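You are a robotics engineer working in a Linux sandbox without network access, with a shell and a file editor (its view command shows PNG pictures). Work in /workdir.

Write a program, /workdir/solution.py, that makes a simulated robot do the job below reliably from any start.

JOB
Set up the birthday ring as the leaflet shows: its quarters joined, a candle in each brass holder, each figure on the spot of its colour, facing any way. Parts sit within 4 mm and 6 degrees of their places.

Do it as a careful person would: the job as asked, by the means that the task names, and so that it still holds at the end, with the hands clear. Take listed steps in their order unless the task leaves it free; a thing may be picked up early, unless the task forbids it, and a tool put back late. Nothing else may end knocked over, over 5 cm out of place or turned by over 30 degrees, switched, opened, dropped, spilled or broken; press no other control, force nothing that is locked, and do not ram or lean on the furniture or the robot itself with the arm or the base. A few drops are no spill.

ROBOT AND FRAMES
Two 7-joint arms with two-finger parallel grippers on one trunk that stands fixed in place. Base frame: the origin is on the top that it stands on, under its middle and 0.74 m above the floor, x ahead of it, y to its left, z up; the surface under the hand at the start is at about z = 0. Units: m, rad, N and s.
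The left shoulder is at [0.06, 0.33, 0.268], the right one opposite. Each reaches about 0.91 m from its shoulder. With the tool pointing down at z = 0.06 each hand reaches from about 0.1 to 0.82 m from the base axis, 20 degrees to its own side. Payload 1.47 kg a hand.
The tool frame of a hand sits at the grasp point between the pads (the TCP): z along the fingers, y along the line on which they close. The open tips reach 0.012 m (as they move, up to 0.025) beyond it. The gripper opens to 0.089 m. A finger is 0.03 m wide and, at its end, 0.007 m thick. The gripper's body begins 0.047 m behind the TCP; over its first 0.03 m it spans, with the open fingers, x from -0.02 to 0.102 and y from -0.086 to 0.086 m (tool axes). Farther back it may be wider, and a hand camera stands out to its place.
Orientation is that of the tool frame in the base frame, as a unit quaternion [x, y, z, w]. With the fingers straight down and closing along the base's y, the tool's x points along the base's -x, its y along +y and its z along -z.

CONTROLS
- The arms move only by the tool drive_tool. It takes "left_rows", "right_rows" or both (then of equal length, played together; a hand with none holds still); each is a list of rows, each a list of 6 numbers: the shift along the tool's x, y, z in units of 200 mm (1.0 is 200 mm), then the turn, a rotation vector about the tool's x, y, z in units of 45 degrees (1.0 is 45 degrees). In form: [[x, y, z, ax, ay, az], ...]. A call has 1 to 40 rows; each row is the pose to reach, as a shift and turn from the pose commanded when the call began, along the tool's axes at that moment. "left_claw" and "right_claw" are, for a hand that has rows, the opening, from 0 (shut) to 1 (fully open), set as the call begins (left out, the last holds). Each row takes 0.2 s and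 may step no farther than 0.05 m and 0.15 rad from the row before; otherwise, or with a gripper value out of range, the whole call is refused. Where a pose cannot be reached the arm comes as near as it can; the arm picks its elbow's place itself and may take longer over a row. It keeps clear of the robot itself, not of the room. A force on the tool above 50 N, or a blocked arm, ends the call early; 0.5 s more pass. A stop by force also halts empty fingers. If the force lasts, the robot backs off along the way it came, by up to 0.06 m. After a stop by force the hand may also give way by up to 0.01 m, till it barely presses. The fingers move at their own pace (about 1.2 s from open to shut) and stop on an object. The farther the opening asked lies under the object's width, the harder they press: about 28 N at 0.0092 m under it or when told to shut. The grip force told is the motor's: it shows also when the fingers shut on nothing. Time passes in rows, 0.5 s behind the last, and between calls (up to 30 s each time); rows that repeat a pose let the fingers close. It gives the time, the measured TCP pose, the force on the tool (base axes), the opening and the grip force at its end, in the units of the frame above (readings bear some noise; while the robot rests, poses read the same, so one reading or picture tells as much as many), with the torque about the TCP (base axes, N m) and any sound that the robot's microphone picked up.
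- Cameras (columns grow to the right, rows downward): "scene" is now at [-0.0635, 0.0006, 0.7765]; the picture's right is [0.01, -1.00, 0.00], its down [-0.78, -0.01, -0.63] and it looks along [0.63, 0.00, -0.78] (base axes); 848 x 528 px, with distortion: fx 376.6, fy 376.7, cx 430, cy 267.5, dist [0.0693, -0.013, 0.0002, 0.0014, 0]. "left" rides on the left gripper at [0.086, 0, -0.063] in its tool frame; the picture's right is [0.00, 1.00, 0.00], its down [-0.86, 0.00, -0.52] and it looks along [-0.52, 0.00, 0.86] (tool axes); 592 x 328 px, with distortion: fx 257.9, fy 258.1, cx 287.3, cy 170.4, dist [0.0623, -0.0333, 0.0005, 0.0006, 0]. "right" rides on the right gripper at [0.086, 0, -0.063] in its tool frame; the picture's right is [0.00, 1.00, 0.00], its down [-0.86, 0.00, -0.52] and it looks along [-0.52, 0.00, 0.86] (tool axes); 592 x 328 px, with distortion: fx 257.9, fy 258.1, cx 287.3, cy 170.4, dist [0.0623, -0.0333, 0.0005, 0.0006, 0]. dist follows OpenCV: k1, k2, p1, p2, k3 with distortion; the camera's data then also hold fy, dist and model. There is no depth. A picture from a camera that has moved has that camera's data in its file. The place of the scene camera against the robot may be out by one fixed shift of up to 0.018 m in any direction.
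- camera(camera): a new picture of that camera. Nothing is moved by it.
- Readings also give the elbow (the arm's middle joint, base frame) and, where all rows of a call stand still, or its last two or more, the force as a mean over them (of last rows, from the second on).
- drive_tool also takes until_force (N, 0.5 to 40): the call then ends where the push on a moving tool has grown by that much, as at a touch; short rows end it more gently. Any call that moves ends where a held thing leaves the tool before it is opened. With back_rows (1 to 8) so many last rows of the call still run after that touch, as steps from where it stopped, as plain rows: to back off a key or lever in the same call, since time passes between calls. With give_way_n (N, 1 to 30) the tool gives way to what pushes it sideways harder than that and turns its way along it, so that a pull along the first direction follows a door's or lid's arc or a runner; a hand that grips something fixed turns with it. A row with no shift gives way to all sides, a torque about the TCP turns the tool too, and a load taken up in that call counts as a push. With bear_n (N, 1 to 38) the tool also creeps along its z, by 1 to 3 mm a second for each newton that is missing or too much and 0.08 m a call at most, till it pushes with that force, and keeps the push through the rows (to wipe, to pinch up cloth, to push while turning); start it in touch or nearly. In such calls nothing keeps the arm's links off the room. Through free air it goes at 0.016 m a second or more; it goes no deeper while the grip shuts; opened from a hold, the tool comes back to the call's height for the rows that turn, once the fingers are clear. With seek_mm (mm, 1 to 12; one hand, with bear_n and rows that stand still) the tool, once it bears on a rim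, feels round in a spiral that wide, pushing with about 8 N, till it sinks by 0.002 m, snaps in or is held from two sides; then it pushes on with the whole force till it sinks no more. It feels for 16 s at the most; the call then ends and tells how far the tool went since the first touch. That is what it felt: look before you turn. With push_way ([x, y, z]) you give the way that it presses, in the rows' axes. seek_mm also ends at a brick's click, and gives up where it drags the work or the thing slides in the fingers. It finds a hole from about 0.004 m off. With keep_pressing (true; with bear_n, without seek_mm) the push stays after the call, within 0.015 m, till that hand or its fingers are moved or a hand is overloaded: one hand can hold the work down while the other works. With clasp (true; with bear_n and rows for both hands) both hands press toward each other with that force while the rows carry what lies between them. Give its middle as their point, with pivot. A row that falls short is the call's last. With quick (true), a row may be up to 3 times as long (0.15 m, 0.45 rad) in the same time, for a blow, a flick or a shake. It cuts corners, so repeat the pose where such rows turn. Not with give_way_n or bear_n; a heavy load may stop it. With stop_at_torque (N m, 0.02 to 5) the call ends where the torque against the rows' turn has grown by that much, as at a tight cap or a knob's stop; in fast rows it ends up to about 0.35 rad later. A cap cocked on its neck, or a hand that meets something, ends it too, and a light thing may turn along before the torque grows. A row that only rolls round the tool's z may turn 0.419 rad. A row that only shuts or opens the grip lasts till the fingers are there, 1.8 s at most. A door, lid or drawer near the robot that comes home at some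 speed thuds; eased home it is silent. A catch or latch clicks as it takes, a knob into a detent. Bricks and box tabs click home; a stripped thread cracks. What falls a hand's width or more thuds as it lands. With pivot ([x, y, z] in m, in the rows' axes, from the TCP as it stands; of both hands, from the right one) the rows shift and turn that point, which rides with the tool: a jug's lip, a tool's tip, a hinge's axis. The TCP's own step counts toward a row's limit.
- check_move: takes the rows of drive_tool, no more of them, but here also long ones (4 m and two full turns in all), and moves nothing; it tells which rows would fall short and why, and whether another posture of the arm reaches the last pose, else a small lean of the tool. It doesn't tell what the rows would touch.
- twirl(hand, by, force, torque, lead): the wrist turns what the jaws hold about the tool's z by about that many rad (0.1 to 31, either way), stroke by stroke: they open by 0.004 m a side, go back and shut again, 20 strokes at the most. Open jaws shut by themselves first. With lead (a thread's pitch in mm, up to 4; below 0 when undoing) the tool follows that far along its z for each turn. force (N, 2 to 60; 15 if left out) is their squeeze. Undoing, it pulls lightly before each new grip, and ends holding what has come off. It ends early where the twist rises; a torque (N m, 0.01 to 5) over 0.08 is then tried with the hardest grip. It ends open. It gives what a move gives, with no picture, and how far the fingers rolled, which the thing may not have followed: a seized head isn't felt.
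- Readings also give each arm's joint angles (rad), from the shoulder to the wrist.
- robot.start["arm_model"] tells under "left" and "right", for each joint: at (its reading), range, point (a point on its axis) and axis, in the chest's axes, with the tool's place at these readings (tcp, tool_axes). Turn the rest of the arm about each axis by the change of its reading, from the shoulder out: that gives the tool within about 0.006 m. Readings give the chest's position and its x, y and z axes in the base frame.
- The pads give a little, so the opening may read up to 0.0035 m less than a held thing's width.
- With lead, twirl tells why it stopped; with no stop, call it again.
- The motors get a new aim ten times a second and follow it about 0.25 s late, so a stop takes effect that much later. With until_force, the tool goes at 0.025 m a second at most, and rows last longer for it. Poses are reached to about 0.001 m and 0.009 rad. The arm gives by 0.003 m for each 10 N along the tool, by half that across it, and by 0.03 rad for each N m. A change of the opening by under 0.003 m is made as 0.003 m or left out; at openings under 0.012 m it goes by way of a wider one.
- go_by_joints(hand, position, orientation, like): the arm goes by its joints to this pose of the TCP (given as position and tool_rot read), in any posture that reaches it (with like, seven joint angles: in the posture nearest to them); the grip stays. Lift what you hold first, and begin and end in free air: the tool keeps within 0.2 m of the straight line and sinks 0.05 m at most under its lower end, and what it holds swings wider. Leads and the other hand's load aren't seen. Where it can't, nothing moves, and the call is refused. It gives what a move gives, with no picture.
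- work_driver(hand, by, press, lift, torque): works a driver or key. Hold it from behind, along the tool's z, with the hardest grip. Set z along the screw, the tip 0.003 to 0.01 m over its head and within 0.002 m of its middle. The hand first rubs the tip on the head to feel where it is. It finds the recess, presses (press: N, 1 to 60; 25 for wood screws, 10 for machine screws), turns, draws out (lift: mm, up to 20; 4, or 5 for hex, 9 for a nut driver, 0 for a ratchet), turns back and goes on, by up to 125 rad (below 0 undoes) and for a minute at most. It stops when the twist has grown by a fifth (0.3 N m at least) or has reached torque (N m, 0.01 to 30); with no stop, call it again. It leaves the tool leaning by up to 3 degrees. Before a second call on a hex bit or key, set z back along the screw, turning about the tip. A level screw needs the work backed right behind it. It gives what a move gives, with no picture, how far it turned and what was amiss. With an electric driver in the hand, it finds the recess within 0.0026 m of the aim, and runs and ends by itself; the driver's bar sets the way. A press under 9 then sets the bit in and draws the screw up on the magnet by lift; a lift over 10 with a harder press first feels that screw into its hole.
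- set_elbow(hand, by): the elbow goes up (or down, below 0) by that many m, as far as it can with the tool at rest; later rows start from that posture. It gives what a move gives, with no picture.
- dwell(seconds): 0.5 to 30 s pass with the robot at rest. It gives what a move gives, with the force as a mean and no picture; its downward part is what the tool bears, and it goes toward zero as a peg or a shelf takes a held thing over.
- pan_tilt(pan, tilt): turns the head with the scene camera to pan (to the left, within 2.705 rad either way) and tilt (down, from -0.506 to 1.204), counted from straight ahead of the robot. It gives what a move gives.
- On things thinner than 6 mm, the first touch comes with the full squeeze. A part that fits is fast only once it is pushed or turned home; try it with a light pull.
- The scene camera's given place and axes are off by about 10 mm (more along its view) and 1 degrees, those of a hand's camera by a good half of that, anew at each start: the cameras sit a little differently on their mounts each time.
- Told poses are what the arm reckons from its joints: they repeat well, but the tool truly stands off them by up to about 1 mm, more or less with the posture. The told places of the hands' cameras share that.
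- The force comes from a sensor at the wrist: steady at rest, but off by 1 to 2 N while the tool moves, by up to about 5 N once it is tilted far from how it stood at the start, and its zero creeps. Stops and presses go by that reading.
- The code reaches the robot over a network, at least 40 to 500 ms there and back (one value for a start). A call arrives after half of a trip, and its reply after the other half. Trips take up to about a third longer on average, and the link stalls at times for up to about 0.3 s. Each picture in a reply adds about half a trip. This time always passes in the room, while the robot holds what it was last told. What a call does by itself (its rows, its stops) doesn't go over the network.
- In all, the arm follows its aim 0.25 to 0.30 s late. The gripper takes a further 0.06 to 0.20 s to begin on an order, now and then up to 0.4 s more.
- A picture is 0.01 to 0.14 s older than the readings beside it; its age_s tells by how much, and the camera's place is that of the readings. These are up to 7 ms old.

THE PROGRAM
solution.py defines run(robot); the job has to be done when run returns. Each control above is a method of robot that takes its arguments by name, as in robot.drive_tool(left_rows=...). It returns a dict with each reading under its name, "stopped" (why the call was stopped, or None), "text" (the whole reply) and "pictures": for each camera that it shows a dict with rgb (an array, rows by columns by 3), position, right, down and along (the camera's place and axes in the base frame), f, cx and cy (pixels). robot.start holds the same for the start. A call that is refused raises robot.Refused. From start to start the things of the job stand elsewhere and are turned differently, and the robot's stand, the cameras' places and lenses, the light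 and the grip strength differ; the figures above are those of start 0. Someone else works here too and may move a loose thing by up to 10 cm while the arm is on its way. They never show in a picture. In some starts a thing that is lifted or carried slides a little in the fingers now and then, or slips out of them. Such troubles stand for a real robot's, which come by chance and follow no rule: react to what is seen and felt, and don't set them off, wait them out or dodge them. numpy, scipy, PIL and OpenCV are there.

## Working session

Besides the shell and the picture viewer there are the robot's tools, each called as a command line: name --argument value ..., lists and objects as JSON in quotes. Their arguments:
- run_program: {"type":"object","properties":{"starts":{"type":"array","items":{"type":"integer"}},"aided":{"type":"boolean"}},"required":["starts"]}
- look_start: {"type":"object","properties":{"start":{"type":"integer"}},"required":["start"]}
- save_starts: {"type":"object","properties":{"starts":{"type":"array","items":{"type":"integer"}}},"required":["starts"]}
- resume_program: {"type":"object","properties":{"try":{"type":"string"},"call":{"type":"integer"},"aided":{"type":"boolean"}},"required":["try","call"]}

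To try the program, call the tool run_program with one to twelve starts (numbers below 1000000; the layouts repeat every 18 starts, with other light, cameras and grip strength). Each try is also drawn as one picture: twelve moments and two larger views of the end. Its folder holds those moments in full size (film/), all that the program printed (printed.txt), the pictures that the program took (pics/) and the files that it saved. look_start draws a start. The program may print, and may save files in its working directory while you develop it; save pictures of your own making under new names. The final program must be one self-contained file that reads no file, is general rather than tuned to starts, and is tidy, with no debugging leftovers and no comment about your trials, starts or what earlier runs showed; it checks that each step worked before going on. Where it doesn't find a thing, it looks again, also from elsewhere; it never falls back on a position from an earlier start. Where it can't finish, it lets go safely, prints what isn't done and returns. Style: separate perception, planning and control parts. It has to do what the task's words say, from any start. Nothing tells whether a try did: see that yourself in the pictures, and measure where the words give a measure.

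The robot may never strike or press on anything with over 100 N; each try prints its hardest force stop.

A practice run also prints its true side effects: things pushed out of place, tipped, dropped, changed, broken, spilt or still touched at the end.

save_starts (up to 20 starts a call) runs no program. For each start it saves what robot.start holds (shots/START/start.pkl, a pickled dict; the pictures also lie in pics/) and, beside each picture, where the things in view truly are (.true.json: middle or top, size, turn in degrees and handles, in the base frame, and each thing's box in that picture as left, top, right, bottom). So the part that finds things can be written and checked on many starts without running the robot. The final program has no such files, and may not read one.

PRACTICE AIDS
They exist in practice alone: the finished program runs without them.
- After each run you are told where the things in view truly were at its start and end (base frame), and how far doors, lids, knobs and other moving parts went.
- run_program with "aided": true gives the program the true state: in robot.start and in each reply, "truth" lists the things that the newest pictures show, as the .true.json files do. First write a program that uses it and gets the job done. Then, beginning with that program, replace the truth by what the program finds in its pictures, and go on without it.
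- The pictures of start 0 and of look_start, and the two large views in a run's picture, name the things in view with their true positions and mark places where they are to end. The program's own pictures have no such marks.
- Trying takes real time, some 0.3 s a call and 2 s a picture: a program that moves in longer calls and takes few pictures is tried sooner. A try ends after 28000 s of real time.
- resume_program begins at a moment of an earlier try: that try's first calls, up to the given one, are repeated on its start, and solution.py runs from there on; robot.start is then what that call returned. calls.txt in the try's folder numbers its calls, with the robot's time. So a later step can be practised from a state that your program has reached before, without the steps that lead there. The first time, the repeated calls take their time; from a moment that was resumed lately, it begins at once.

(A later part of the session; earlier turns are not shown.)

```bash
cd /workdir && cat src/m_handle.py src/n_job.py rec.py
```

```text
# =============================================================================
# Control: taking and putting
# =============================================================================

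HOVER = 8 * MM


class Handler:
    """Carries out planned moves by sight and by touch."""

    def __init__(self, pilot, planner, scene):
        self.pilot, self.planner, self.scene = pilot, planner, scene

    def take(self, move):
        """Grips a part and lifts it; returns False if a look shows that the plan doesn't fit it."""
        arm, part, grasp, way = move.arm, move.part, move.grasp, move.pick.way
        planned, middle = part.T, part.middle
        self.pilot.travel(arm, way[-1], grasp.opening)
        level = self._outlook(arm, way, middle)
        if level < len(way) - 1 and not arm.feel([way[level]]):
            self._retreat(arm, way)
            raise Mishap(f"something is in the way above the {part.kind}")
        self._watch(arm, [part])
        shift, turn = difference(planned, part.T, middle)
        if shift > 3 * MM or turn > 8 * DEG:
            return False
        way = [arm.aim @ inverse(arm.view.tool) @ part.T @ inverse(planned) @ T for T in way]
        if not (arm.feel([way[2], shifted(way[0], 4 * MM * UP)]) and arm.feel(way[:1], 2 * MM)):
            if arm.T[2, 3] - way[0][2, 3] > 3 * MM:
                self._retreat(arm, way)
                raise Mishap(f"the fingers met something beside the {part.kind}")
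            arm.go([shifted(arm.aim, 1 * MM * UP)])
        arm.set_gap(0)
        if not -4.5 * MM < arm.gap - grasp.width < 2.5 * MM:
            arm.set_gap(grasp.opening)
            self._retreat(arm, way)
            raise Mishap(f"the fingers did not close on the {part.kind} as they should")
        arm.load, arm.grasp, part.placed = part, grasp, False
        if not arm.feel([way[2], way[-1]], force=15):
            raise Mishap(f"the {part.kind} is caught")
        return True

    def put(self, arm, seat, release):
        """Brings the held part into its seat, lets go and looks at the result."""
        part, way, trust = arm.load, release.way, 1.2 * MM
        self.pilot.travel(arm, way[-1])
        if not arm.feel([shifted(way[0], max(seat.depth + HOVER, 0.015) * UP)]):
            arm.feel([shifted(arm.aim, HOVER * UP)])
        misses = 0
        for _ in range(9):
            tool = self._aim(arm, seat, trust)
            if difference(way[0], tool, tool[:3, 3])[1] > 5 * DEG or np.linalg.norm((way[0] - tool)[:3, 3]) > 5 * MM:
                way = self.planner.way_into(arm, tool)
                if not way:
                    raise Mishap(f"the {part.kind} has shifted too far in the fingers")
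            target = arm.aim @ inverse(arm.view.tool) @ tool
            above = shifted(target, (seat.depth + HOVER) * UP)
            far = np.linalg.norm((above - arm.aim)[:2, 3]) > 4 * MM or difference(above, arm.aim, UP)[1] > 4 * DEG
            if not arm.feel([above]) or far:
                continue
            height = self._lower(arm, target, seat.depth, misses > 1)
            if height < max(seat.depth / 2, 4 * MM):
                break
            misses += 1
            if abs(height - seat.depth) < 7 * MM and part.kind not in QUARTERS:
                felt = shifted(arm.T @ inverse(arm.grasp.T), (seat.depth - height) * UP)
                arm.grasp, trust = Grasp(inverse(felt) @ arm.T, arm.grasp.width), 0.5 * MM
            arm.feel([shifted(target, (height + HOVER / 2) * UP)], force=15)
            if misses > 3:
                raise Mishap(f"the {part.kind} does not go in")
        else:
            raise Mishap(f"the {part.kind} could not be brought over its place")
        part.T, arm.load = tool @ inverse(arm.grasp.T), None
        arm.set_gap(arm.grasp.opening)
        way = [shifted(T, arm.aim[:3, 3] - way[0][:3, 3]) for T in way]
        self._retreat(arm, way[:self._outlook(arm, way, part.middle) + 1])
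        self._watch(arm, [*seat.hosts, part])

    def _aim(self, arm, seat, trust):
        """Measures the held part and its hosts in one picture; returns the tool pose that seats it."""
        part, view = arm.load, arm.look()
        held = fit_held(view, part.shape, inverse(arm.grasp.T), trust, self.scene.known([part]))
        if held is None:
            raise Mishap(f"the {part.kind} does not sit in the fingers as it should")
        arm.grasp, part.T = Grasp(inverse(held), arm.grasp.width), view.tool @ held
        self._update(view, seat.hosts, part)
        goal = seat.T
        if part.kind not in QUARTERS:
            goal = pose(goal[:3, 3], rotation(swing(part.T[:3, 2], goal[:3, 2])) @ part.T[:3, :3])
        return goal @ arm.grasp.T

    @staticmethod
    def _lower(arm, target, depth, seek):
        """Lowers the held part till it touches; returns how far above its seat it then is."""
        stops = [shifted(target, height * UP) for height in (max(depth - 4 * MM, 0), 3 * MM, -6 * MM)]
        fine = 2 * MM
        arm.follow(arm.kinematics.line(arm.aim, stops[-1], step=2.5 * MM), until_force=TOUCH)
        if seek and arm.T[2, 3] - target[2, 3] > depth / 2:
            arm.drive([arm.aim] * 2, bear_n=6, seek_mm=3, push_way=(-UP @ arm.aim[:3, :3]).tolist())
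            arm.told_aim = arm.told
        return arm.T[2, 3] - target[2, 3]

    def set_down(self, arm):
        """Frees the hand of its load: at a free spot if it can, otherwise where it is."""
        arm.feel([shifted(arm.aim, 0.03 * UP)], force=10)
        plan = self.planner.plan_rest(arm)
        if plan:
            try:
                self.put(arm, *plan)
            except Mishap:
                pass
        if arm.load:
            part = arm.load
            arm.feel([pose(np.r_[arm.aim[:2, 3], 0.025], arm.aim[:3, :3])], 5 * MM)
            part.T, arm.load = arm.T @ inverse(arm.grasp.T), None
            part.forget()
            arm.set_gap(arm.grasp.opening)
            arm.feel([shifted(arm.aim, 0.08 * UP)])

    @staticmethod
    def _outlook(arm, way, point):
        """The last pose of a way from which the camera has a point well in its picture."""
        return max([index for index in range(3, len(way)) if arm.view.would_frame(way[index], point)]
                   or [len(way) - 1])

    @staticmethod
    def _retreat(arm, way):
        arm.feel([T for T in (way[2], way[-1]) if T[2, 3] > arm.aim[2, 3]] or [way[-1]], force=10)

    def _watch(self, arm, parts):
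        self._update(arm.look(), parts)

    def _update(self, view, parts, held=None):
        """Checks the scene against a view and measures these parts; a quarter beneath them goes first."""
        gone = self.scene.check([view], held)
        beneath = [quarter for quarter in self.scene.parts if quarter.kind in QUARTERS and quarter.placed and any(
            part.T is not None and part.kind not in QUARTERS and np.linalg.norm(part.middle - quarter.middle) < 0.04
            for part in parts)]
        for part in dict.fromkeys([*beneath, *parts]):
            if part.T is not None:
                self.scene.refit(part, [view])
            if part.T is None:
                raise Mishap(f"the {part.kind} is not where it was")
        if gone and held is None:
            raise Mishap(f"the {gone[0].kind} is not where it was")


# =============================================================================
# The job
# =============================================================================

STEPS = (("blue",), ("red", "green"), ("yellow",), ("holder",), ("star", "boat", "tree", "lighthouse"),
         ("house", "four", "heart", "fish"), ("candle",))
# How far a part may be off its seat, sideways, upwards and by its turn: to count as
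# sitting in it at all, and to be left as it is.
SEATED = (5 * MM, 5 * MM, 12 * DEG)
NEAT = {"quarter": (1.8 * MM, 2.5 * MM, 1.2 * DEG), "peg": (3 * MM, 2.8 * MM, 5 * DEG)}
MOST_TRIES = 9


class Job:
    """Works through the leaflet's steps, always from what the cameras last showed."""

    def __init__(self, robot):
        self.scene = Scene()
        self.pilot = Pilot(robot, self.scene)
        self.lookout = Lookout(self.pilot, self.scene)
        self.planner = Planner(self.scene, self.pilot.arms)
        self.handler = Handler(self.pilot, self.planner, self.scene)
        self.tries = dict.fromkeys(self.scene.parts, 0)
        self.redone = dict.fromkeys(self.scene.parts, 0)
        self.missing = set()

    def build(self):
        self.lookout.first_survey()
        doubted, inspections = [], 0
        while inspections < 4:
            self.find_lost()
            self.take_stock(doubted)
            move = self.choose_move()
            if move:
                doubted = self.attempt(move)
            elif doubted == self.scene.parts:
                break
            else:
                self.lookout.inspect(self.planner.site)
                doubted, inspections, self.missing = self.scene.parts, inspections + 1, set()

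    def attempt(self, move):
        """Carries out a move and clears up after a mishap; returns the parts that it has seated."""
        self.tries[move.part] += 1
        try:
            if self.handler.take(move):
                self.handler.put(move.arm, move.seat, move.release)
                return [move.part] if move.seat.final else []
        except Mishap as mishap:
            print(f"Trouble: {mishap}.")
            point = move.arm.aim[:3, 3] * (1, 1, 0)
            self.free_hand(move.arm)
            if not set(self.scene.lost()) - self.missing:
                views = self.lookout.search_near(point)
                for part in self.scene.parts:
                    if part.T is not None and np.linalg.norm(part.middle - point) < 0.12:
                        self.scene.refit(part, best_views(views, part.middle, 4))
        return []

    def free_hand(self, arm):
        try:
            if arm.load:
                self.handler.set_down(arm)
        except Mishap as mishap:
            print(f"Trouble: {mishap}.")

    def find_lost(self):
        """Searches for lost things: where they were last seen, then everywhere."""
        for wide in (False, True, False, True):
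            lost = [thing for thing in self.scene.lost() if thing not in self.missing]
            if lost and wide:
                self.lookout.search_everywhere()
            for thing in [] if wide else lost:
                if thing.T is None and thing.last_seen is not None:
                    self.lookout.search_near(thing.last_seen * (1, 1, 0))
        self.missing = set(self.scene.lost())

    def take_stock(self, doubted):
        """Works out which parts are in their places; the doubted ones have to sit neatly."""
        scene, planner = self.scene, self.planner
        for part in scene.parts:
            part.placed = False
        blue = scene.of_kind("blue")[0]
        if planner.site is None or (blue.T is not None and not planner.adopt_site(blue)):
            planner.choose_site()
        for part in (part for step in STEPS for part in scene.parts if part.kind in step and part.T is not None):
            misfits = [np.abs(seat.misfit(part)) for seat in seats_for(scene, part, planner.site)]
            part.placed = any((misfit < SEATED).all() for misfit in misfits)
            if part.placed and part in doubted and self.redone[part] < 2 and not scene.riders(part):
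                neat = NEAT["quarter" if part.kind in QUARTERS else "peg"]
                part.placed = part is blue or any((misfit < neat).all() for misfit in misfits)
                self.redone[part] += not part.placed

    def choose_move(self):
        """The next move: lying parts are stood up while there is room, then come the leaflet's steps."""
        open_parts = [part for part in self.scene.parts
                      if part.T is not None and not part.placed and self.tries[part] < MOST_TRIES]
        if not any(part.placed for part in self.scene.parts):
            lying = [part for part in open_parts if not part.upright]
            move = self.cheapest(lying, self.planner.set_aside)
            if move:
                return move
        for step in STEPS:
            move = self.cheapest([part for part in open_parts if part.kind in step], self.planner.next_move)
            if move:
                return move
        return None

    def cheapest(self, parts, plan):
        """The cheapest of the parts' moves or, if something is in its way, the move that clears that."""
        moves = []
        for move in filter(None, map(plan, parts)):
            moves.append(move)
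            if move.cost < 3:
                break
        for move in sorted(moves, key=lambda move: move.cost):
            keep_off = []
            while move and move.blockers and len(keep_off) < 8:
                keep_off += [(move.pick.way[0][:3, 3], 0.12, 6), (move.release.way[0][:3, 3], 0.08, 6)]
                blocker = move.blockers[0]
                move = self.planner.set_aside(blocker, keep_off) if self.tries[blocker] < MOST_TRIES else None
            if move and not move.blockers:
                return move
        return None

    def finish(self):
        """Frees the hands, takes them clear and tells what isn't done."""
        for arm in self.pilot.arms:
            self.free_hand(arm)
            try:
                self.pilot.park(arm)
            except Mishap as mishap:
                print(f"Trouble: {mishap}.")
        undone = [part.kind + (" quarter" if part.kind in QUARTERS else "")
                  for part in self.scene.parts if not part.placed]
        print("Not in place: " + ", ".join(undone) + "." if undone else "The birthday ring is set up.")


def run(robot):
    job = Job(robot)
    try:
        job.build()
    except (Mishap, robot.Refused) as reason:
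        print(f"Cannot go on: {reason}.")
    job.finish()


# ---- development instrumentation ----
import time as _time, pickle as _pickle, traceback as _tb
np.set_printoptions(precision=4, suppress=True, linewidth=200)
class Recorder:
    def __init__(s, robot):
        s.robot, s.start, s.Refused, s.log = robot, robot.start, robot.Refused, [('start', {}, robot.start)]
    def __getattr__(s, name):
        def call(**kw):
            try:
                r = getattr(s.robot, name)(**kw)
            except s.Refused as e:
                s.log.append((name, kw, str(e))); raise
            s.log.append((name, kw, r))
            t = r.get('text', '')
            if name != 'camera':
                odd = [l for l in t.split('\n') if not l.startswith(('time', 'left', 'right', 'chest', 'head')) and 'as much as was asked' not in l]
                if odd: _p('    !!', ' | '.join(odd)[:400])
            return r
        return call
    def save(s):
        _pickle.dump(s.log, open('rec.pkl', 'wb'))
_R = None
def _p(*a): print(f'[{len(_R.log) - 1}]', *a)
def _d(T):
    az, le = azimuth_and_lean(T); return f'{T[:3,3].round(3)} az{az/DEG:.0f} lean{np.linalg.norm(le)/DEG:.0f}'
def _m(v): return '(' + ' '.join(f'{x:.1f}' for x in v) + ')'
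def _delta(A, B, p):
    D = B @ inverse(A); return _m((apply(D, p) - p) * 1000) + _m(rotation_vector(D[:3, :3]) / DEG)
def _wrap(owner, name):
    def deco(f):
        old = owner[name] if isinstance(owner, dict) else getattr(owner, name)
        static = not isinstance(owner, dict) and isinstance(owner.__dict__[name], staticmethod)
        new = lambda *a, **k: f(old, *a, **k)
        if isinstance(owner, dict): owner[name] = new
        else: setattr(owner, name, staticmethod(new) if static else new)
    return deco
@_wrap(Job, 'attempt')
def _(old, job, m):
    a = m.arm; e = a.read('elbow') - a.kinematics.shoulder; h = a.kinematics.heading(a.T[:3, 3])
    _p(f'MOVE {m.part.kind} {a.side[0]} c{m.cost:.1f} (g{m.grasp.cost:.1f} p{m.pick.cost:.1f} r{m.release.cost:.1f}) w{m.grasp.width*1000:.0f} {_d(m.pick.way[0])} -> {_d(m.release.way[0])}', 'FINAL' if m.seat.final else f'tilt{tilt_of(m.seat.T)/DEG:.0f}', f'elbow {1000*(e[1]*np.cos(h)-e[0]*np.sin(h)):.0f} t={a.reading["time_s"]:.0f}')
    r = old(job, m)
    if r and m.part.T is not None and all(h.T is not None for h in m.seat.hosts): _p('    misfit', _m(np.array(m.seat.misfit(m.part)) * (1000, 1000, 1 / DEG)))
    return r
@_wrap(Scene, 'refit')
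def _(old, sc, part, views):
    T, mid = part.T, part.middle; old(sc, part, views)
    if part.T is None: _p('    refit', part.kind, 'LOST')
    elif part.T is T: _p('    refit', part.kind, 'unseen')
    else: _p('    refit', part.kind, _delta(T, part.T, mid), f'{agreement(views, part.shape, part.T, sc.known([part])):.2f}')
@_wrap(Scene, 'check')
def _(old, sc, *a):
    g = old(sc, *a)
    if g: _p('    gone', [(p.kind, p.last_seen.round(3)) for p in g])
    return g
@_wrap(Scene, 'find')
def _(old, sc, views, things, *a):
    t = _time.time(); old(sc, views, things, *a)
    _p(f'FIND {len(views)} views {_time.time()-t:.0f}s', ' '.join(f'{p.kind}:{p.score:.2f}' + (f'@{p.middle.round(3)}/{tilt_of(p.T)/DEG:.0f}' if p.T is not None and len(things) < 8 else '') for p in things if p.score < 0.72 or len(things) < 8))
@_wrap(globals(), 'fit_held')
def _(old, view, shape, held, trust, occ):
    r = old(view, shape, held, trust, occ)
    _p('    held', None if r is None else _delta(held, r, np.array([0, 0, .018])) + f' {agreement([view], shape, view.tool @ r, occ):.2f}')
    return r
@_wrap(Handler, '_lower')
def _(old, arm, target, depth, seek):
    e0 = _delta(arm.aim, arm.T, arm.aim[:3, 3]); h = old(arm, target, depth, seek)
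    _p(f'    lower {h*1000:.1f} of {depth*1000:.0f}', 'seek' if seek else '', 'F', arm.read('ft_force'), 'gap', arm.gap, 'off', _m((arm.T - target)[:2, 3] * 1000))
    return h
@_wrap(Arm, 'look')
def _(old, arm):
    v = old(arm); v.index = len(_R.log) - 1; v.aim = arm.aim; _VIEWS.append(v); return v
_VIEWS = []
_run = run
def run(robot):
    global _R
    _R = Recorder(robot); t = _time.time()
    try: _run(_R)
    except Exception: print(_tb.format_exc())
    finally:
        print(f'{len(_R.log)} calls, {len(_VIEWS)} pictures, {_time.time()-t:.0f}s real, cpu {_time.process_time():.0f}s')
        if not hasattr(robot, 'replay'): _R.save()
```

```bash
cd /workdir && cat src/c_colours.py src/d_view.py src/e_search.py
```

```text
# =============================================================================
# Perception: colours and views
# =============================================================================

# The materials' colours as clusters of colour_features, in thousandths: the
# mean, and the lower triangle of the covariance's Cholesky root.
COLOURS = (
    ("red", (667, -232, 4511), (128, -20, 108, -47, -13, 215)),
    ("red", (841, -173, 4489), (83, -15, 62, -71, 115, 159)),
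    ("green", (-483, -602, 4270), (136, 20, 52, -53, 87, 171)),
    ("green", (-583, -493, 4735), (52, 38, 60, 32, 51, 100)),
    ("blue", (-328, 297, 4235), (144, -72, 54, 85, 50, 194)),
    ("blue", (-385, 380, 4781), (66, -11, 35, -5, -23, 109)),
    ("yellow", (164, -972, 4935), (27, -39, 116, -50, 38, 120)),
    ("yellow", (215, -1113, 4497), (32, -47, 155, -64, -12, 191)),
    ("orange", (445, -629, 4914), (59, -38, 69, -40, 14, 103)),
    ("orange", (562, -787, 4544), (44, -59, 74, -69, 3, 144)),
    ("pink", (448, 150, 5162), (45, 3, 30, -76, 39, 106)),
    ("pink", (461, 64, 4824), (75, 44, 61, -2, 22, 167)),
    ("purple", (337, 544, 4861), (38, 51, 61, -7, 13, 84)),
    ("purple", (326, 383, 4450), (63, 70, 84, -42, -12, 157)),
    ("white", (-5, -109, 4932), (48, -19, 34, 77, -8, 158)),
    ("white", (-24, -64, 5394), (27, -16, 32, -47, 73, 119)),
    ("brass", (138, -704, 4928), (76, -94, 84, -217, 45, 165)),
    ("brass", (77, -831, 4287), (94, -51, 184, 11, 113, 194)),
    ("brass", (281, -1071, 4476), (37, -33, 72, 11, 35, 166)),
    ("wax", (256, -1021, 4674), (32, -8, 54, -61, -13, 118)),
    ("wax", (225, -854, 4756), (37, -43, 89, -83, -20, 153)),
    ("brown", (252, -324, 4514), (68, -45, 71, -167, 207, 169)),
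    ("wood", (162, -339, 4723), (36, -13, 44, -30, 21, 215)),
    ("board", (72, -263, 5232), (29, -17, 30, -45, 45, 117)),
    ("board", (41, -332, 4605), (38, -16, 35, 4, 34, 148)),
    ("table", (-206, -186, 4960), (22, 4, 22, 19, 27, 103)),
    ("table", (-197, -180, 4621), (25, 4, 23, -10, -12, 135)),
    ("floor", (74, -177, 4901), (36, -27, 32, -72, -3, 143)),
    ("black", (-14, -83, 3940), (37, -10, 48, -15, 54, 180)),
    ("black", (-12, -208, 4564), (126, -60, 114, -134, 154, 336)),
)
TABLE_RGB = np.array([118.0, 148.0, 120.0])
LEVELS = 64


def colour_features(rgb):
    """Two log colour ratios and the log brightness."""
    logs = np.log(np.asarray(rgb, np.float32) + 12)
    return np.stack([logs[..., 0] - logs[..., 1], logs[..., 2] - logs[..., 1], logs.mean(-1)], -1)


@lru_cache(maxsize=None)
def colour_table():
    """For every colour code, how well it fits each material (0 to 1)."""
    levels = (np.arange(LEVELS) + 0.5) * 320 / LEVELS
    features = colour_features(np.stack(np.meshgrid(levels, levels, levels, indexing="ij"), -1))
    features = features.reshape(-1, 3)
    density = np.zeros((len(features), len(MATERIALS)), np.float32)
    for material, mean, spread in COLOURS:
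        root = np.zeros((3, 3))
        root[np.tril_indices(3)] = np.array(spread) / 1000
        distance = (((features - np.array(mean) / 1000) @ np.linalg.inv(root).T) ** 2).sum(1)
        density[:, MATERIAL[material]] += (1 + distance / 10) ** -6.5 / np.prod(np.diag(root))
    ranked = np.sort(density, axis=1)
    rival = np.where(density == ranked[:, -1:], ranked[:, -2:-1], ranked[:, -1:])
    return density / (density + 0.3 * rival + 0.05)


def colour_codes(rgb):
    level = np.clip(rgb * (LEVELS / 320), 0, LEVELS - 1).astype(np.int32)
    return (level[..., 0] * LEVELS + level[..., 1]) * LEVELS + level[..., 2]


def table_gain(rgb):
    """Channel gains that give the green table top its standard colour; None if little is seen."""
    small = cv2.blur(rgb, (5, 5))[::4, ::4].reshape(-1, 3)
    features, standard = colour_features(small), colour_features(TABLE_RGB)
    green = -(features[:, 0] + features[:, 1]) / 2
    table = ((green > 0.09) & (green < 0.32) & (np.abs(features[:, 0] - features[:, 1]) < 0.28)
             & (features[:, 2] > standard[2] - 0.6))
    return TABLE_RGB / np.median(small[table], axis=0) if table.mean() > 0.02 else None


class Camera:
    """A hand camera's corrections: its place on the mount, its arm's offset and its colours."""

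    def __init__(self):
        self.mounts = []
        self.correction = np.eye(4)
        self.offset = np.zeros(3)
        self.gain = np.ones(3)

    @property
    def mount(self):
        """The camera's told pose in the tool frame, as a mean that is free of the readings' noise."""
        mean = np.mean(self.mounts, axis=0)
        return pose(mean[:3, 3], Rotation.from_matrix(mean[:3, :3]).as_matrix())


class View:
    """An undistorted, colour-balanced picture with the poses of its camera and of the hand."""

    def __init__(self, picture, camera, tool, gap):
        self.camera, self.gap = camera, gap
        axes = np.array([picture["right"], picture["down"], picture["along"]]).T
        self.told = pose(picture["position"], Rotation.from_matrix(axes).as_matrix())
        camera.mounts.append(inverse(tool) @ self.told)
        self.told_tool = self.told @ inverse(camera.mount)
        self.focal = np.float32([picture["f"], picture.get("fy", picture["f"])])
        self.centre = np.float32([picture["cx"], picture["cy"]])
        matrix = np.diag([*self.focal, 1])
        matrix[:2, 2] = self.centre
        rgb = np.asarray(picture["rgb"], np.float32)
        self.size = np.int16(rgb.shape[1::-1])
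        maps = cv2.initUndistortRectifyMap(matrix, np.array(picture.get("dist", np.zeros(5))),
                                           None, matrix, self.size.tolist(), cv2.CV_32FC1)
        rgb = cv2.remap(rgb, *maps, cv2.INTER_CUBIC)
        gain = table_gain(np.maximum(rgb, 0))
        if gain is not None:
            camera.gain = gain
        self.rgb = cv2.GaussianBlur(np.maximum(rgb * camera.gain, 0).astype(np.float32), (0, 0), 0.6)
        self.codes = colour_codes(self.rgb)
        self.valid = ((maps[0] > 2) & (maps[0] < self.size[0] - 3)
                      & (maps[1] > 2) & (maps[1] < self.size[1] - 3))
        self.valid[[0, -1]] = self.valid[:, [0, -1]] = False

    @property
    def T(self):
        return shifted(self.told @ self.camera.correction, self.camera.offset)

    @property
    def tool(self):
        return shifted(self.told_tool, self.camera.offset)

    @property
    def fingers(self):
        return hand_shape(round(self.gap / MM), True), self.tool

    def project(self, points):
        """Pixels and depths of points in the base frame."""
        T = self.T.astype(points.dtype)
        local = (points - T[:3, 3]) @ T[:3, :3]
        depth = np.maximum(local[..., 2], 1e-3)
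        return local[..., :2] / depth[..., None] * self.focal + self.centre, depth

    def pixels(self, points):
        """Row and column of each point; what lies outside goes to the border, which isn't valid."""
        uv = np.clip(self.project(points)[0] + 0.5, 0, self.size - 1).astype(np.int32)
        return uv[..., 1], uv[..., 0]

    def shows(self, point):
        return self.valid[self.pixels(point)] and not self.hidden(point[None], ())[0]

    def would_frame(self, tool, point):
        """Whether a point would lie well inside the picture with the hand at another pose."""
        uv, depth = self.project(apply(self.tool @ inverse(tool), point))
        return depth > 0.05 and (np.abs(uv / self.size - 0.5) < 0.38).all()

    def cover(self, shape, T, grow=0):
        """The mask of the pixels that a shape covers."""
        mask = np.zeros(self.valid.shape, np.uint8)
        local, near = inverse(self.T) @ T, 0.02
        for corners in shape.solid_corners:
            corners = apply(local, corners)
            front, back = corners[corners[:, 2] >= near, None], corners[corners[:, 2] < near]
            if len(front):
                cuts = front + (back - front) * (front[..., 2:] - near) / (front - back)[..., 2:]
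                points = np.concatenate([front[:, 0], cuts.reshape(-1, 3)])
                uv = points[:, :2] / points[:, 2:] * self.focal + self.centre
                cv2.fillConvexPoly(mask, cv2.convexHull(uv.round().astype(np.int32)), 1)
        return cv2.dilate(mask, np.ones((2 * grow + 1,) * 2, np.uint8)) > 0

    def explained(self, shape, T):
        """The pixels on and beside a shape that show one of its colours."""
        fits = colour_table()[:, np.unique(shape.materials)].max(1)[self.codes] > 0.2
        return self.cover(shape, T, 2) & (cv2.dilate(fits.astype(np.uint8), np.ones((3, 3), np.uint8)) > 0)

    def hidden(self, points, occluders):
        """Which points lie behind the fingers or behind one of the other (shape, pose) pairs."""
        origin = self.T[:3, 3]
        rays = points - origin
        hidden = np.zeros(len(points), bool)
        for shape, T in [self.fingers, *occluders]:
            towards = apply(T, shape.middle) - origin
            near = np.linalg.norm(np.cross(unit(rays), towards), axis=1) < shape.radius
            if near.any():
                depth, _ = shape.cast(apply(inverse(T), origin), rays[near] @ T[:3, :3])
                hidden[near] |= depth < 0.995
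        return hidden


# =============================================================================
# Perception: fitting a shape's outline to the edges in the pictures
# =============================================================================

@dataclass
class Outline:
    """Points on a shape's visible outline, in its own frame, with the material just inside."""
    points: np.ndarray
    tangents: np.ndarray
    materials: np.ndarray


def visible_outline(view, shape, T, occluders, most=260):
    origin = apply(inverse(T), view.T[:3, 3])
    rays = shape.edge_points - origin
    first, second = shape.edge_normals
    rim = ((first * rays).sum(1) * (second * rays).sum(1) < 0) & (
        shape.edge_materials != MATERIAL["hole"]) & view.valid[view.pixels(apply(T, shape.edge_points))]
    rim = np.flatnonzero(rim)
    rim = rim[::1 + len(rim) // (2 * most)]
    rays, tangents, materials = rays[rim], shape.edge_tangents[rim], shape.edge_materials[rim]
    outward = np.cross(rays, tangents)
    sense = np.sign((outward * (first + second)[rim]).sum(1, keepdims=True))
    step = unit(outward) * sense * np.linalg.norm(rays, axis=1, keepdims=True) / view.focal[0]
    keep = np.ones(len(rim), bool)
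    for offset in (-1.8, -0.3, 0.3, 1.8):
        keep &= (shape.cast(origin, rays + offset * step)[1] == materials) == (offset < 0)
    for offset in (-2, 2):
        keep &= ~view.hidden(apply(T, origin + rays + offset * step), occluders)
    return Outline(shape.edge_points[rim][keep], (tangents * sense)[keep], materials[keep])


def match_outline(view, outline, T, reach):
    """Finds the picture's edge across each outline point, within reach pixels.

    Returns the points, the pixels that each moves per metre of shift, the
    pixels by which it should move, and how surely its edge was found.
    """
    points = apply(T, outline.points)
    uv, depth = view.project(points)
    plane = unit(np.cross(points - view.T[:3, 3], outline.tangents @ T[:3, :3].T))
    across = plane @ view.T[:3, :2]
    gradient = plane * (view.focal[0] / depth / np.linalg.norm(across, axis=1))[:, None]
    offsets = np.arange(-reach - 2, reach + 2.1, 0.5)
    grid = (uv[:, None] + unit(across)[:, None] * offsets[:, None]).astype(np.float32)
    rgb = cv2.remap(view.rgb, grid[..., 0], grid[..., 1], cv2.INTER_LINEAR,
                    borderMode=cv2.BORDER_REPLICATE)
    own = colour_table()[colour_codes(rgb), outline.materials[:, None]]
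    before, after = rgb[:, 2:-6], rgb[:, 6:-2]
    contrast = np.linalg.norm((colour_features(after) - colour_features(before)) * (1, 1, 0.45), axis=2)
    inside, outside = np.maximum(own[:, :-8], own[:, 1:-7]), np.minimum(own[:, 8:], own[:, 7:-1])
    evidence = np.sqrt(contrast) * np.sqrt(inside) * (1.15 - outside)
    best = (evidence * (1 - 0.35 * (offsets[4:-4] / reach) ** 2)).argmax(1)
    rows = np.arange(len(best))
    window = rgb[rows[:, None], best[:, None] + np.arange(9)]
    change = window[:, 7:].mean(1) - window[:, :2].mean(1)
    slope = np.maximum(np.einsum("nkc,nc->nk", np.diff(window, axis=1), change), 0) ** 2
    fine = (slope * (np.arange(8) - 3.5)).sum(1) / (slope.sum(1) + 1e-9) * 0.5
    return points, gradient, offsets[4:-4][best] + fine, np.clip(evidence[rows, best] / 0.4 - 0.3, 0, 1)


def edge_equations(view, outline, T, reach, about):
    """Weighted rows (shift, turn about a point) and targets that move an outline onto its edges."""
    points, gradient, miss, sureness = match_outline(view, outline, T, reach)
    weight = np.sqrt(sureness / (1 + (miss / (0.3 * reach)) ** 2) / (1 + len(points) / 60)) / 0.35
    return np.c_[gradient, np.cross(points - about, gradient)] * weight[:, None], miss * weight


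def fit_pose(views, shape, T, sigma, frame=None, occluders=(), reaches=(6, 4, 2.5, 1.5)):
    """The pose that fits the outline best.

    sigma tells how far T may be off: three shifts and three turns in the given
    frame (by default the base's axes at the shape's middle).
    """
    frame = pose(apply(T, shape.middle)) if frame is None else frame
    axes, about = np.kron(np.eye(2), frame[:3, :3]), frame[:3, 3]
    prior, moved = np.diag(1 / np.array(sigma) ** 2), np.zeros(6)
    for reach in reaches:
        outlines = [visible_outline(view, shape, T, occluders) for view in views]
        seen = [pair for pair in zip(views, outlines) if len(pair[1].points) > 5]
        for _ in range(2 if seen else 0):
            rows, targets = map(np.concatenate, zip(*[
                edge_equations(view, outline, T, reach, about) for view, outline in seen]))
            rows = rows @ axes
            step = np.linalg.solve(rows.T @ rows + prior, rows.T @ targets - prior @ moved)
            moved += step
            shift, turn = np.split(axes @ step, 2)
            T, about = shifted(turned(T, turn, about), shift), about + shift
    return T


def colour_match(views, shape, T, occluders=()):
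    """The share of a shape's visible area that has the right colour, and that area in whole views."""
    pick = slice(None, None, 1 + len(shape.face_points) // 500)
    local, materials = shape.face_points[pick], shape.face_materials[pick]
    points, right, visible, whole = apply(T, local), 0, 0, 1e-9
    for view in views:
        origin = apply(inverse(T), view.T[:3, 3])
        facing = (unit(origin - local) * shape.face_normals[pick]).sum(1)
        rows, columns = view.pixels(points)
        whole += facing.clip(0).sum() / len(views)
        seen = np.flatnonzero((facing > 0.1) & view.valid[rows, columns] & (materials != MATERIAL["hole"]))
        if len(seen) >= 8:
            seen = seen[(shape.cast(origin, local[seen] - origin)[0] > 0.998)
                        & ~view.hidden(points[seen], occluders)]
            right += facing[seen] @ colour_table()[view.codes[rows[seen], columns[seen]], materials[seen]]
            visible += facing[seen].sum()
    return right / (visible + 1.0), visible / whole


def agreement(views, shape, T, occluders=()):
    """How well the pictures bear out a pose, from 0 to 1: by its colours and by its edges."""
    found, length = 0, 3.0
    for view in views:
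        outline = visible_outline(view, shape, T, occluders)
        if len(outline.points):
            _, _, miss, sureness = match_outline(view, outline, T, 3)
            found += (sureness / (1 + (miss / 1.5) ** 4)).sum()
            length += len(miss)
    return np.sqrt(colour_match(views, shape, T, occluders)[0] * found / length)


def fit_held(view, shape, held, trust, occluders):
    """A held part's pose in the tool frame, or None; trust tells how far it may be off along the fingers."""
    pinch = view.tool @ pose((0, 0, 0.018))

    def fit(start, along):
        T = fit_pose([view], shape, start, (4 * MM, 0.5 * MM, along, 1 * DEG, 6 * DEG, 1.5 * DEG),
                     pinch, occluders, (9, 5, 3, 2, 1.5))
        return agreement([view], shape, T, occluders), T

    expected = view.tool @ held
    score, T = fit(expected, trust)
    if score < 0.7:
        for slide, turn in itertools.product((0, 5, 11), (0, -12, 12, -28, 28)):
            start = shifted(turned(expected, pinch[:3, 1] * turn * DEG, pinch[:3, 3]), -slide * MM * UP)
            other_score, other = fit(start, 4 * MM)
            if other_score > score + 0.03:
                score, T = other_score, other
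    return inverse(view.tool) @ T if score > 0.45 else None


# =============================================================================
# Perception: calibrating a camera and searching for things
# =============================================================================

def calibrate(views, shape, T):
    """Corrects the views' camera so that they agree on a shape that lies flat on the table."""
    camera = views[0].camera
    sigma = np.r_[0.05, 0.05, 1 * MM, 0.1 * DEG, 0.1 * DEG, 1, [0.01] * 3, [1.5 * DEG] * 3]
    for reach in (22, 14, 9, 6, 4, 2.5, 1.5, 1.5):
        about, blocks, targets = apply(T, shape.middle), [], []
        for view in views:
            outline = visible_outline(view, shape, T, ())
            if len(outline.points) > 5:
                rows, misses = edge_equations(view, outline, T, reach, about)
                turn_rows = rows[:, 3:] + np.cross(about - view.T[:3, 3], rows[:, :3])
                blocks.append(np.c_[rows, -rows[:, :3] @ view.T[:3, :3], -turn_rows @ view.T[:3, :3]])
                targets.append(misses)
        if not blocks:
            break
        rows, targets = np.concatenate(blocks), np.concatenate(targets)
        state = np.r_[0, 0, about[2] - shape.middle[2], swing(UP, T[:3, 2]),
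                      camera.correction[:3, 3], rotation_vector(camera.correction[:3, :3])]
        step = np.linalg.solve(rows.T @ rows + np.diag(sigma ** -2), rows.T @ targets - state / sigma ** 2)
        T = shifted(turned(T, step[3:6], about), step[:3])
        camera.correction = camera.correction @ pose(step[6:9], rotation(step[9:]))
    error = UP * (apply(T, shape.middle)[2] - shape.middle[2])
    camera.offset = camera.offset - error
    return shifted(T, -error)


class Search:
    """Finds shapes by their colours in a set of views, in pixels that nothing known explains."""

    def __init__(self, views, low, high, known=(), cell=6 * MM):
        self.views = views
        self.random = np.random.default_rng(len(views))
        self.seen = [view.valid & ~view.cover(*view.fingers, 3) for view in views]
        self.free = [seen.copy() for seen in self.seen]
        grids = np.meshgrid(*[np.arange(a, b + cell / 2, cell) for a, b in zip(low, high)])
        self.voxels = np.stack(grids, -1).reshape(-1, 3).astype(np.float32)
        self.spots = [np.ravel_multi_index(view.pixels(self.voxels), view.valid.shape) for view in views]
        for shape, T in known:
            self.explain(shape, T)

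    def explain(self, shape, T):
        for view, free in zip(self.views, self.free):
            printed = shape is shape_of("leaflet")
            free &= ~(view.cover(shape, T, 2) if printed else view.explained(shape, T))

    def voxel_scores(self, material):
        """For each voxel, the share of the views that show the material's colour there."""
        fits = np.ascontiguousarray(colour_table()[:, MATERIAL[material]])
        total, count = 0, 1
        for view, seen, free, spots in zip(self.views, self.seen, self.free, self.spots):
            total = total + (fits[view.codes] * free).ravel()[spots]
            count = count + (0.4 * seen + 0.6 * free).ravel()[spots]
        return total / count

    def peaks(self, material, count, apart):
        scores, peaks = self.voxel_scores(material), []
        order = np.argsort(-scores)[:20000]
        order = order[scores[order] > 0.4 * scores[order[0]]]
        while len(order) and len(peaks) < count:
            peaks.append(self.voxels[order[0]])
            order = order[np.linalg.norm(self.voxels[order, :2] - peaks[-1][:2], axis=1) > apart]
        return np.array(peaks).reshape(-1, 3)

    def scores(self, shape, poses, samples):
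        """For many poses at once: the pixels that show the shape's colours, less those that don't."""
        pick = np.linspace(0, len(shape.face_points) - 1, samples).astype(int)
        pick = pick[shape.face_materials[pick] != MATERIAL["hole"]]
        turns = poses[:, :3, :3].transpose(0, 2, 1).astype(np.float32)
        points = shape.face_points[pick].astype(np.float32) @ turns + np.float32(poses[:, None, :3, 3])
        normals = shape.face_normals[pick].astype(np.float32) @ turns
        total = 0
        for view, free in zip(self.views, self.free):
            rays = np.float32(view.T[:3, 3]) - points
            facing = np.maximum(np.einsum("pnk,pnk->pn", normals, rays), 0)
            facing *= np.maximum(np.einsum("pnk,pnk->pn", rays, rays), 0.15 ** 2) ** -1.5
            at = view.pixels(points)
            fits = colour_table()[view.codes[at], shape.face_materials[pick]]
            total = total + (facing * free[at] * (fits - 0.3)).sum(1)
        return total / len(pick)

    def guesses(self, shape, material, peaks, attitude, levels, count):
        """Random resting poses that put a point of the material on a peak of its colour."""
        own = self.random.choice(shape.face_points[shape.face_materials == MATERIAL[material]], count)
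        most = np.pi / 3 if shape is shape_of("leaflet") else np.pi
        yaws = Rotation.from_rotvec(np.outer(self.random.uniform(-most, most, count), UP))
        poses = np.tile(np.eye(4), (count, 1, 1))
        poses[:, :3, :3] = yaws.as_matrix() @ attitude
        poses[:, :3, 3] = self.random.choice(peaks, count) - yaws.apply(own @ attitude.T)
        lowest = poses[:, 2, 3] + (shape.corners @ attitude[2]).min()
        level = np.array(levels)[np.abs(lowest[:, None] - levels).argmin(1)]
        poses[:, 2, 3] += level - lowest
        return poses

    def climb(self, shape, poses, freedom):
        """Improves each pose by random steps that grow smaller."""
        tries = 14
        for size in 0.72 ** np.arange(9):
            steps = self.random.normal(size=(len(poses), tries, 6)) * freedom * size
            steps[:, 0] = 0
            steps = steps.reshape(-1, 6)
            trials = np.repeat(poses, tries, axis=0)
            middles = trials[:, :3, :3] @ shape.middle + trials[:, :3, 3]
            turns = Rotation.from_rotvec(steps[:, 3:] * 0.012 / shape.radius).as_matrix()
            trials[:, :3, :3] = turns @ trials[:, :3, :3]
            trials[:, :3, 3] = middles + steps[:, :3] * 0.006 - trials[:, :3, :3] @ shape.middle
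            scores = self.scores(shape, trials, 110).reshape(-1, tries)
            poses = trials.reshape(-1, tries, 4, 4)[np.arange(len(poses)), scores.argmax(1)]
        return poses, scores.max(1)

    def candidates(self, shape, material, attitudes, levels, freedom, effort):
        """The likeliest poses: the two best in each attitude, unless they fall far behind."""
        peaks = self.peaks(material, 5 * effort, min(0.7 * shape.radius, 0.04))
        found = []
        for attitude in attitudes if len(peaks) else ():
            share = effort / (1 + len(attitudes))
            poses = self.guesses(shape, material, peaks, attitude, levels, int(4000 * share))
            poses, _ = distinct(shape, poses, self.scores(shape, poses, 50), int(4 + 24 * share))
            found += zip(*distinct(shape, *self.climb(shape, poses, np.array(freedom)), 2))
        found.sort(key=lambda pair: -pair[1])
        return [T for T, score in found[:3 + effort] if score >= min(found[0][1], 0.55 * found[0][1])]


def distinct(shape, poses, scores, count):
    """The best poses that differ clearly from each other, and their scores."""
    probes = shape.middle + np.array([[0, 0, 1], [0, 0, -1], [shape.sidedness, 0, 0]]) * shape.radius
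    places = probes @ poses[:, :3, :3].transpose(0, 2, 1) + poses[:, None, :3, 3]
    left, chosen = np.argsort(-scores), []
    while len(left) and len(chosen) < count:
        chosen.append(left[0])
        left = left[np.linalg.norm(places[left] - places[left[0]], axis=2).max(1) > 0.5 * shape.radius]
    return poses[chosen], scores[chosen]
```

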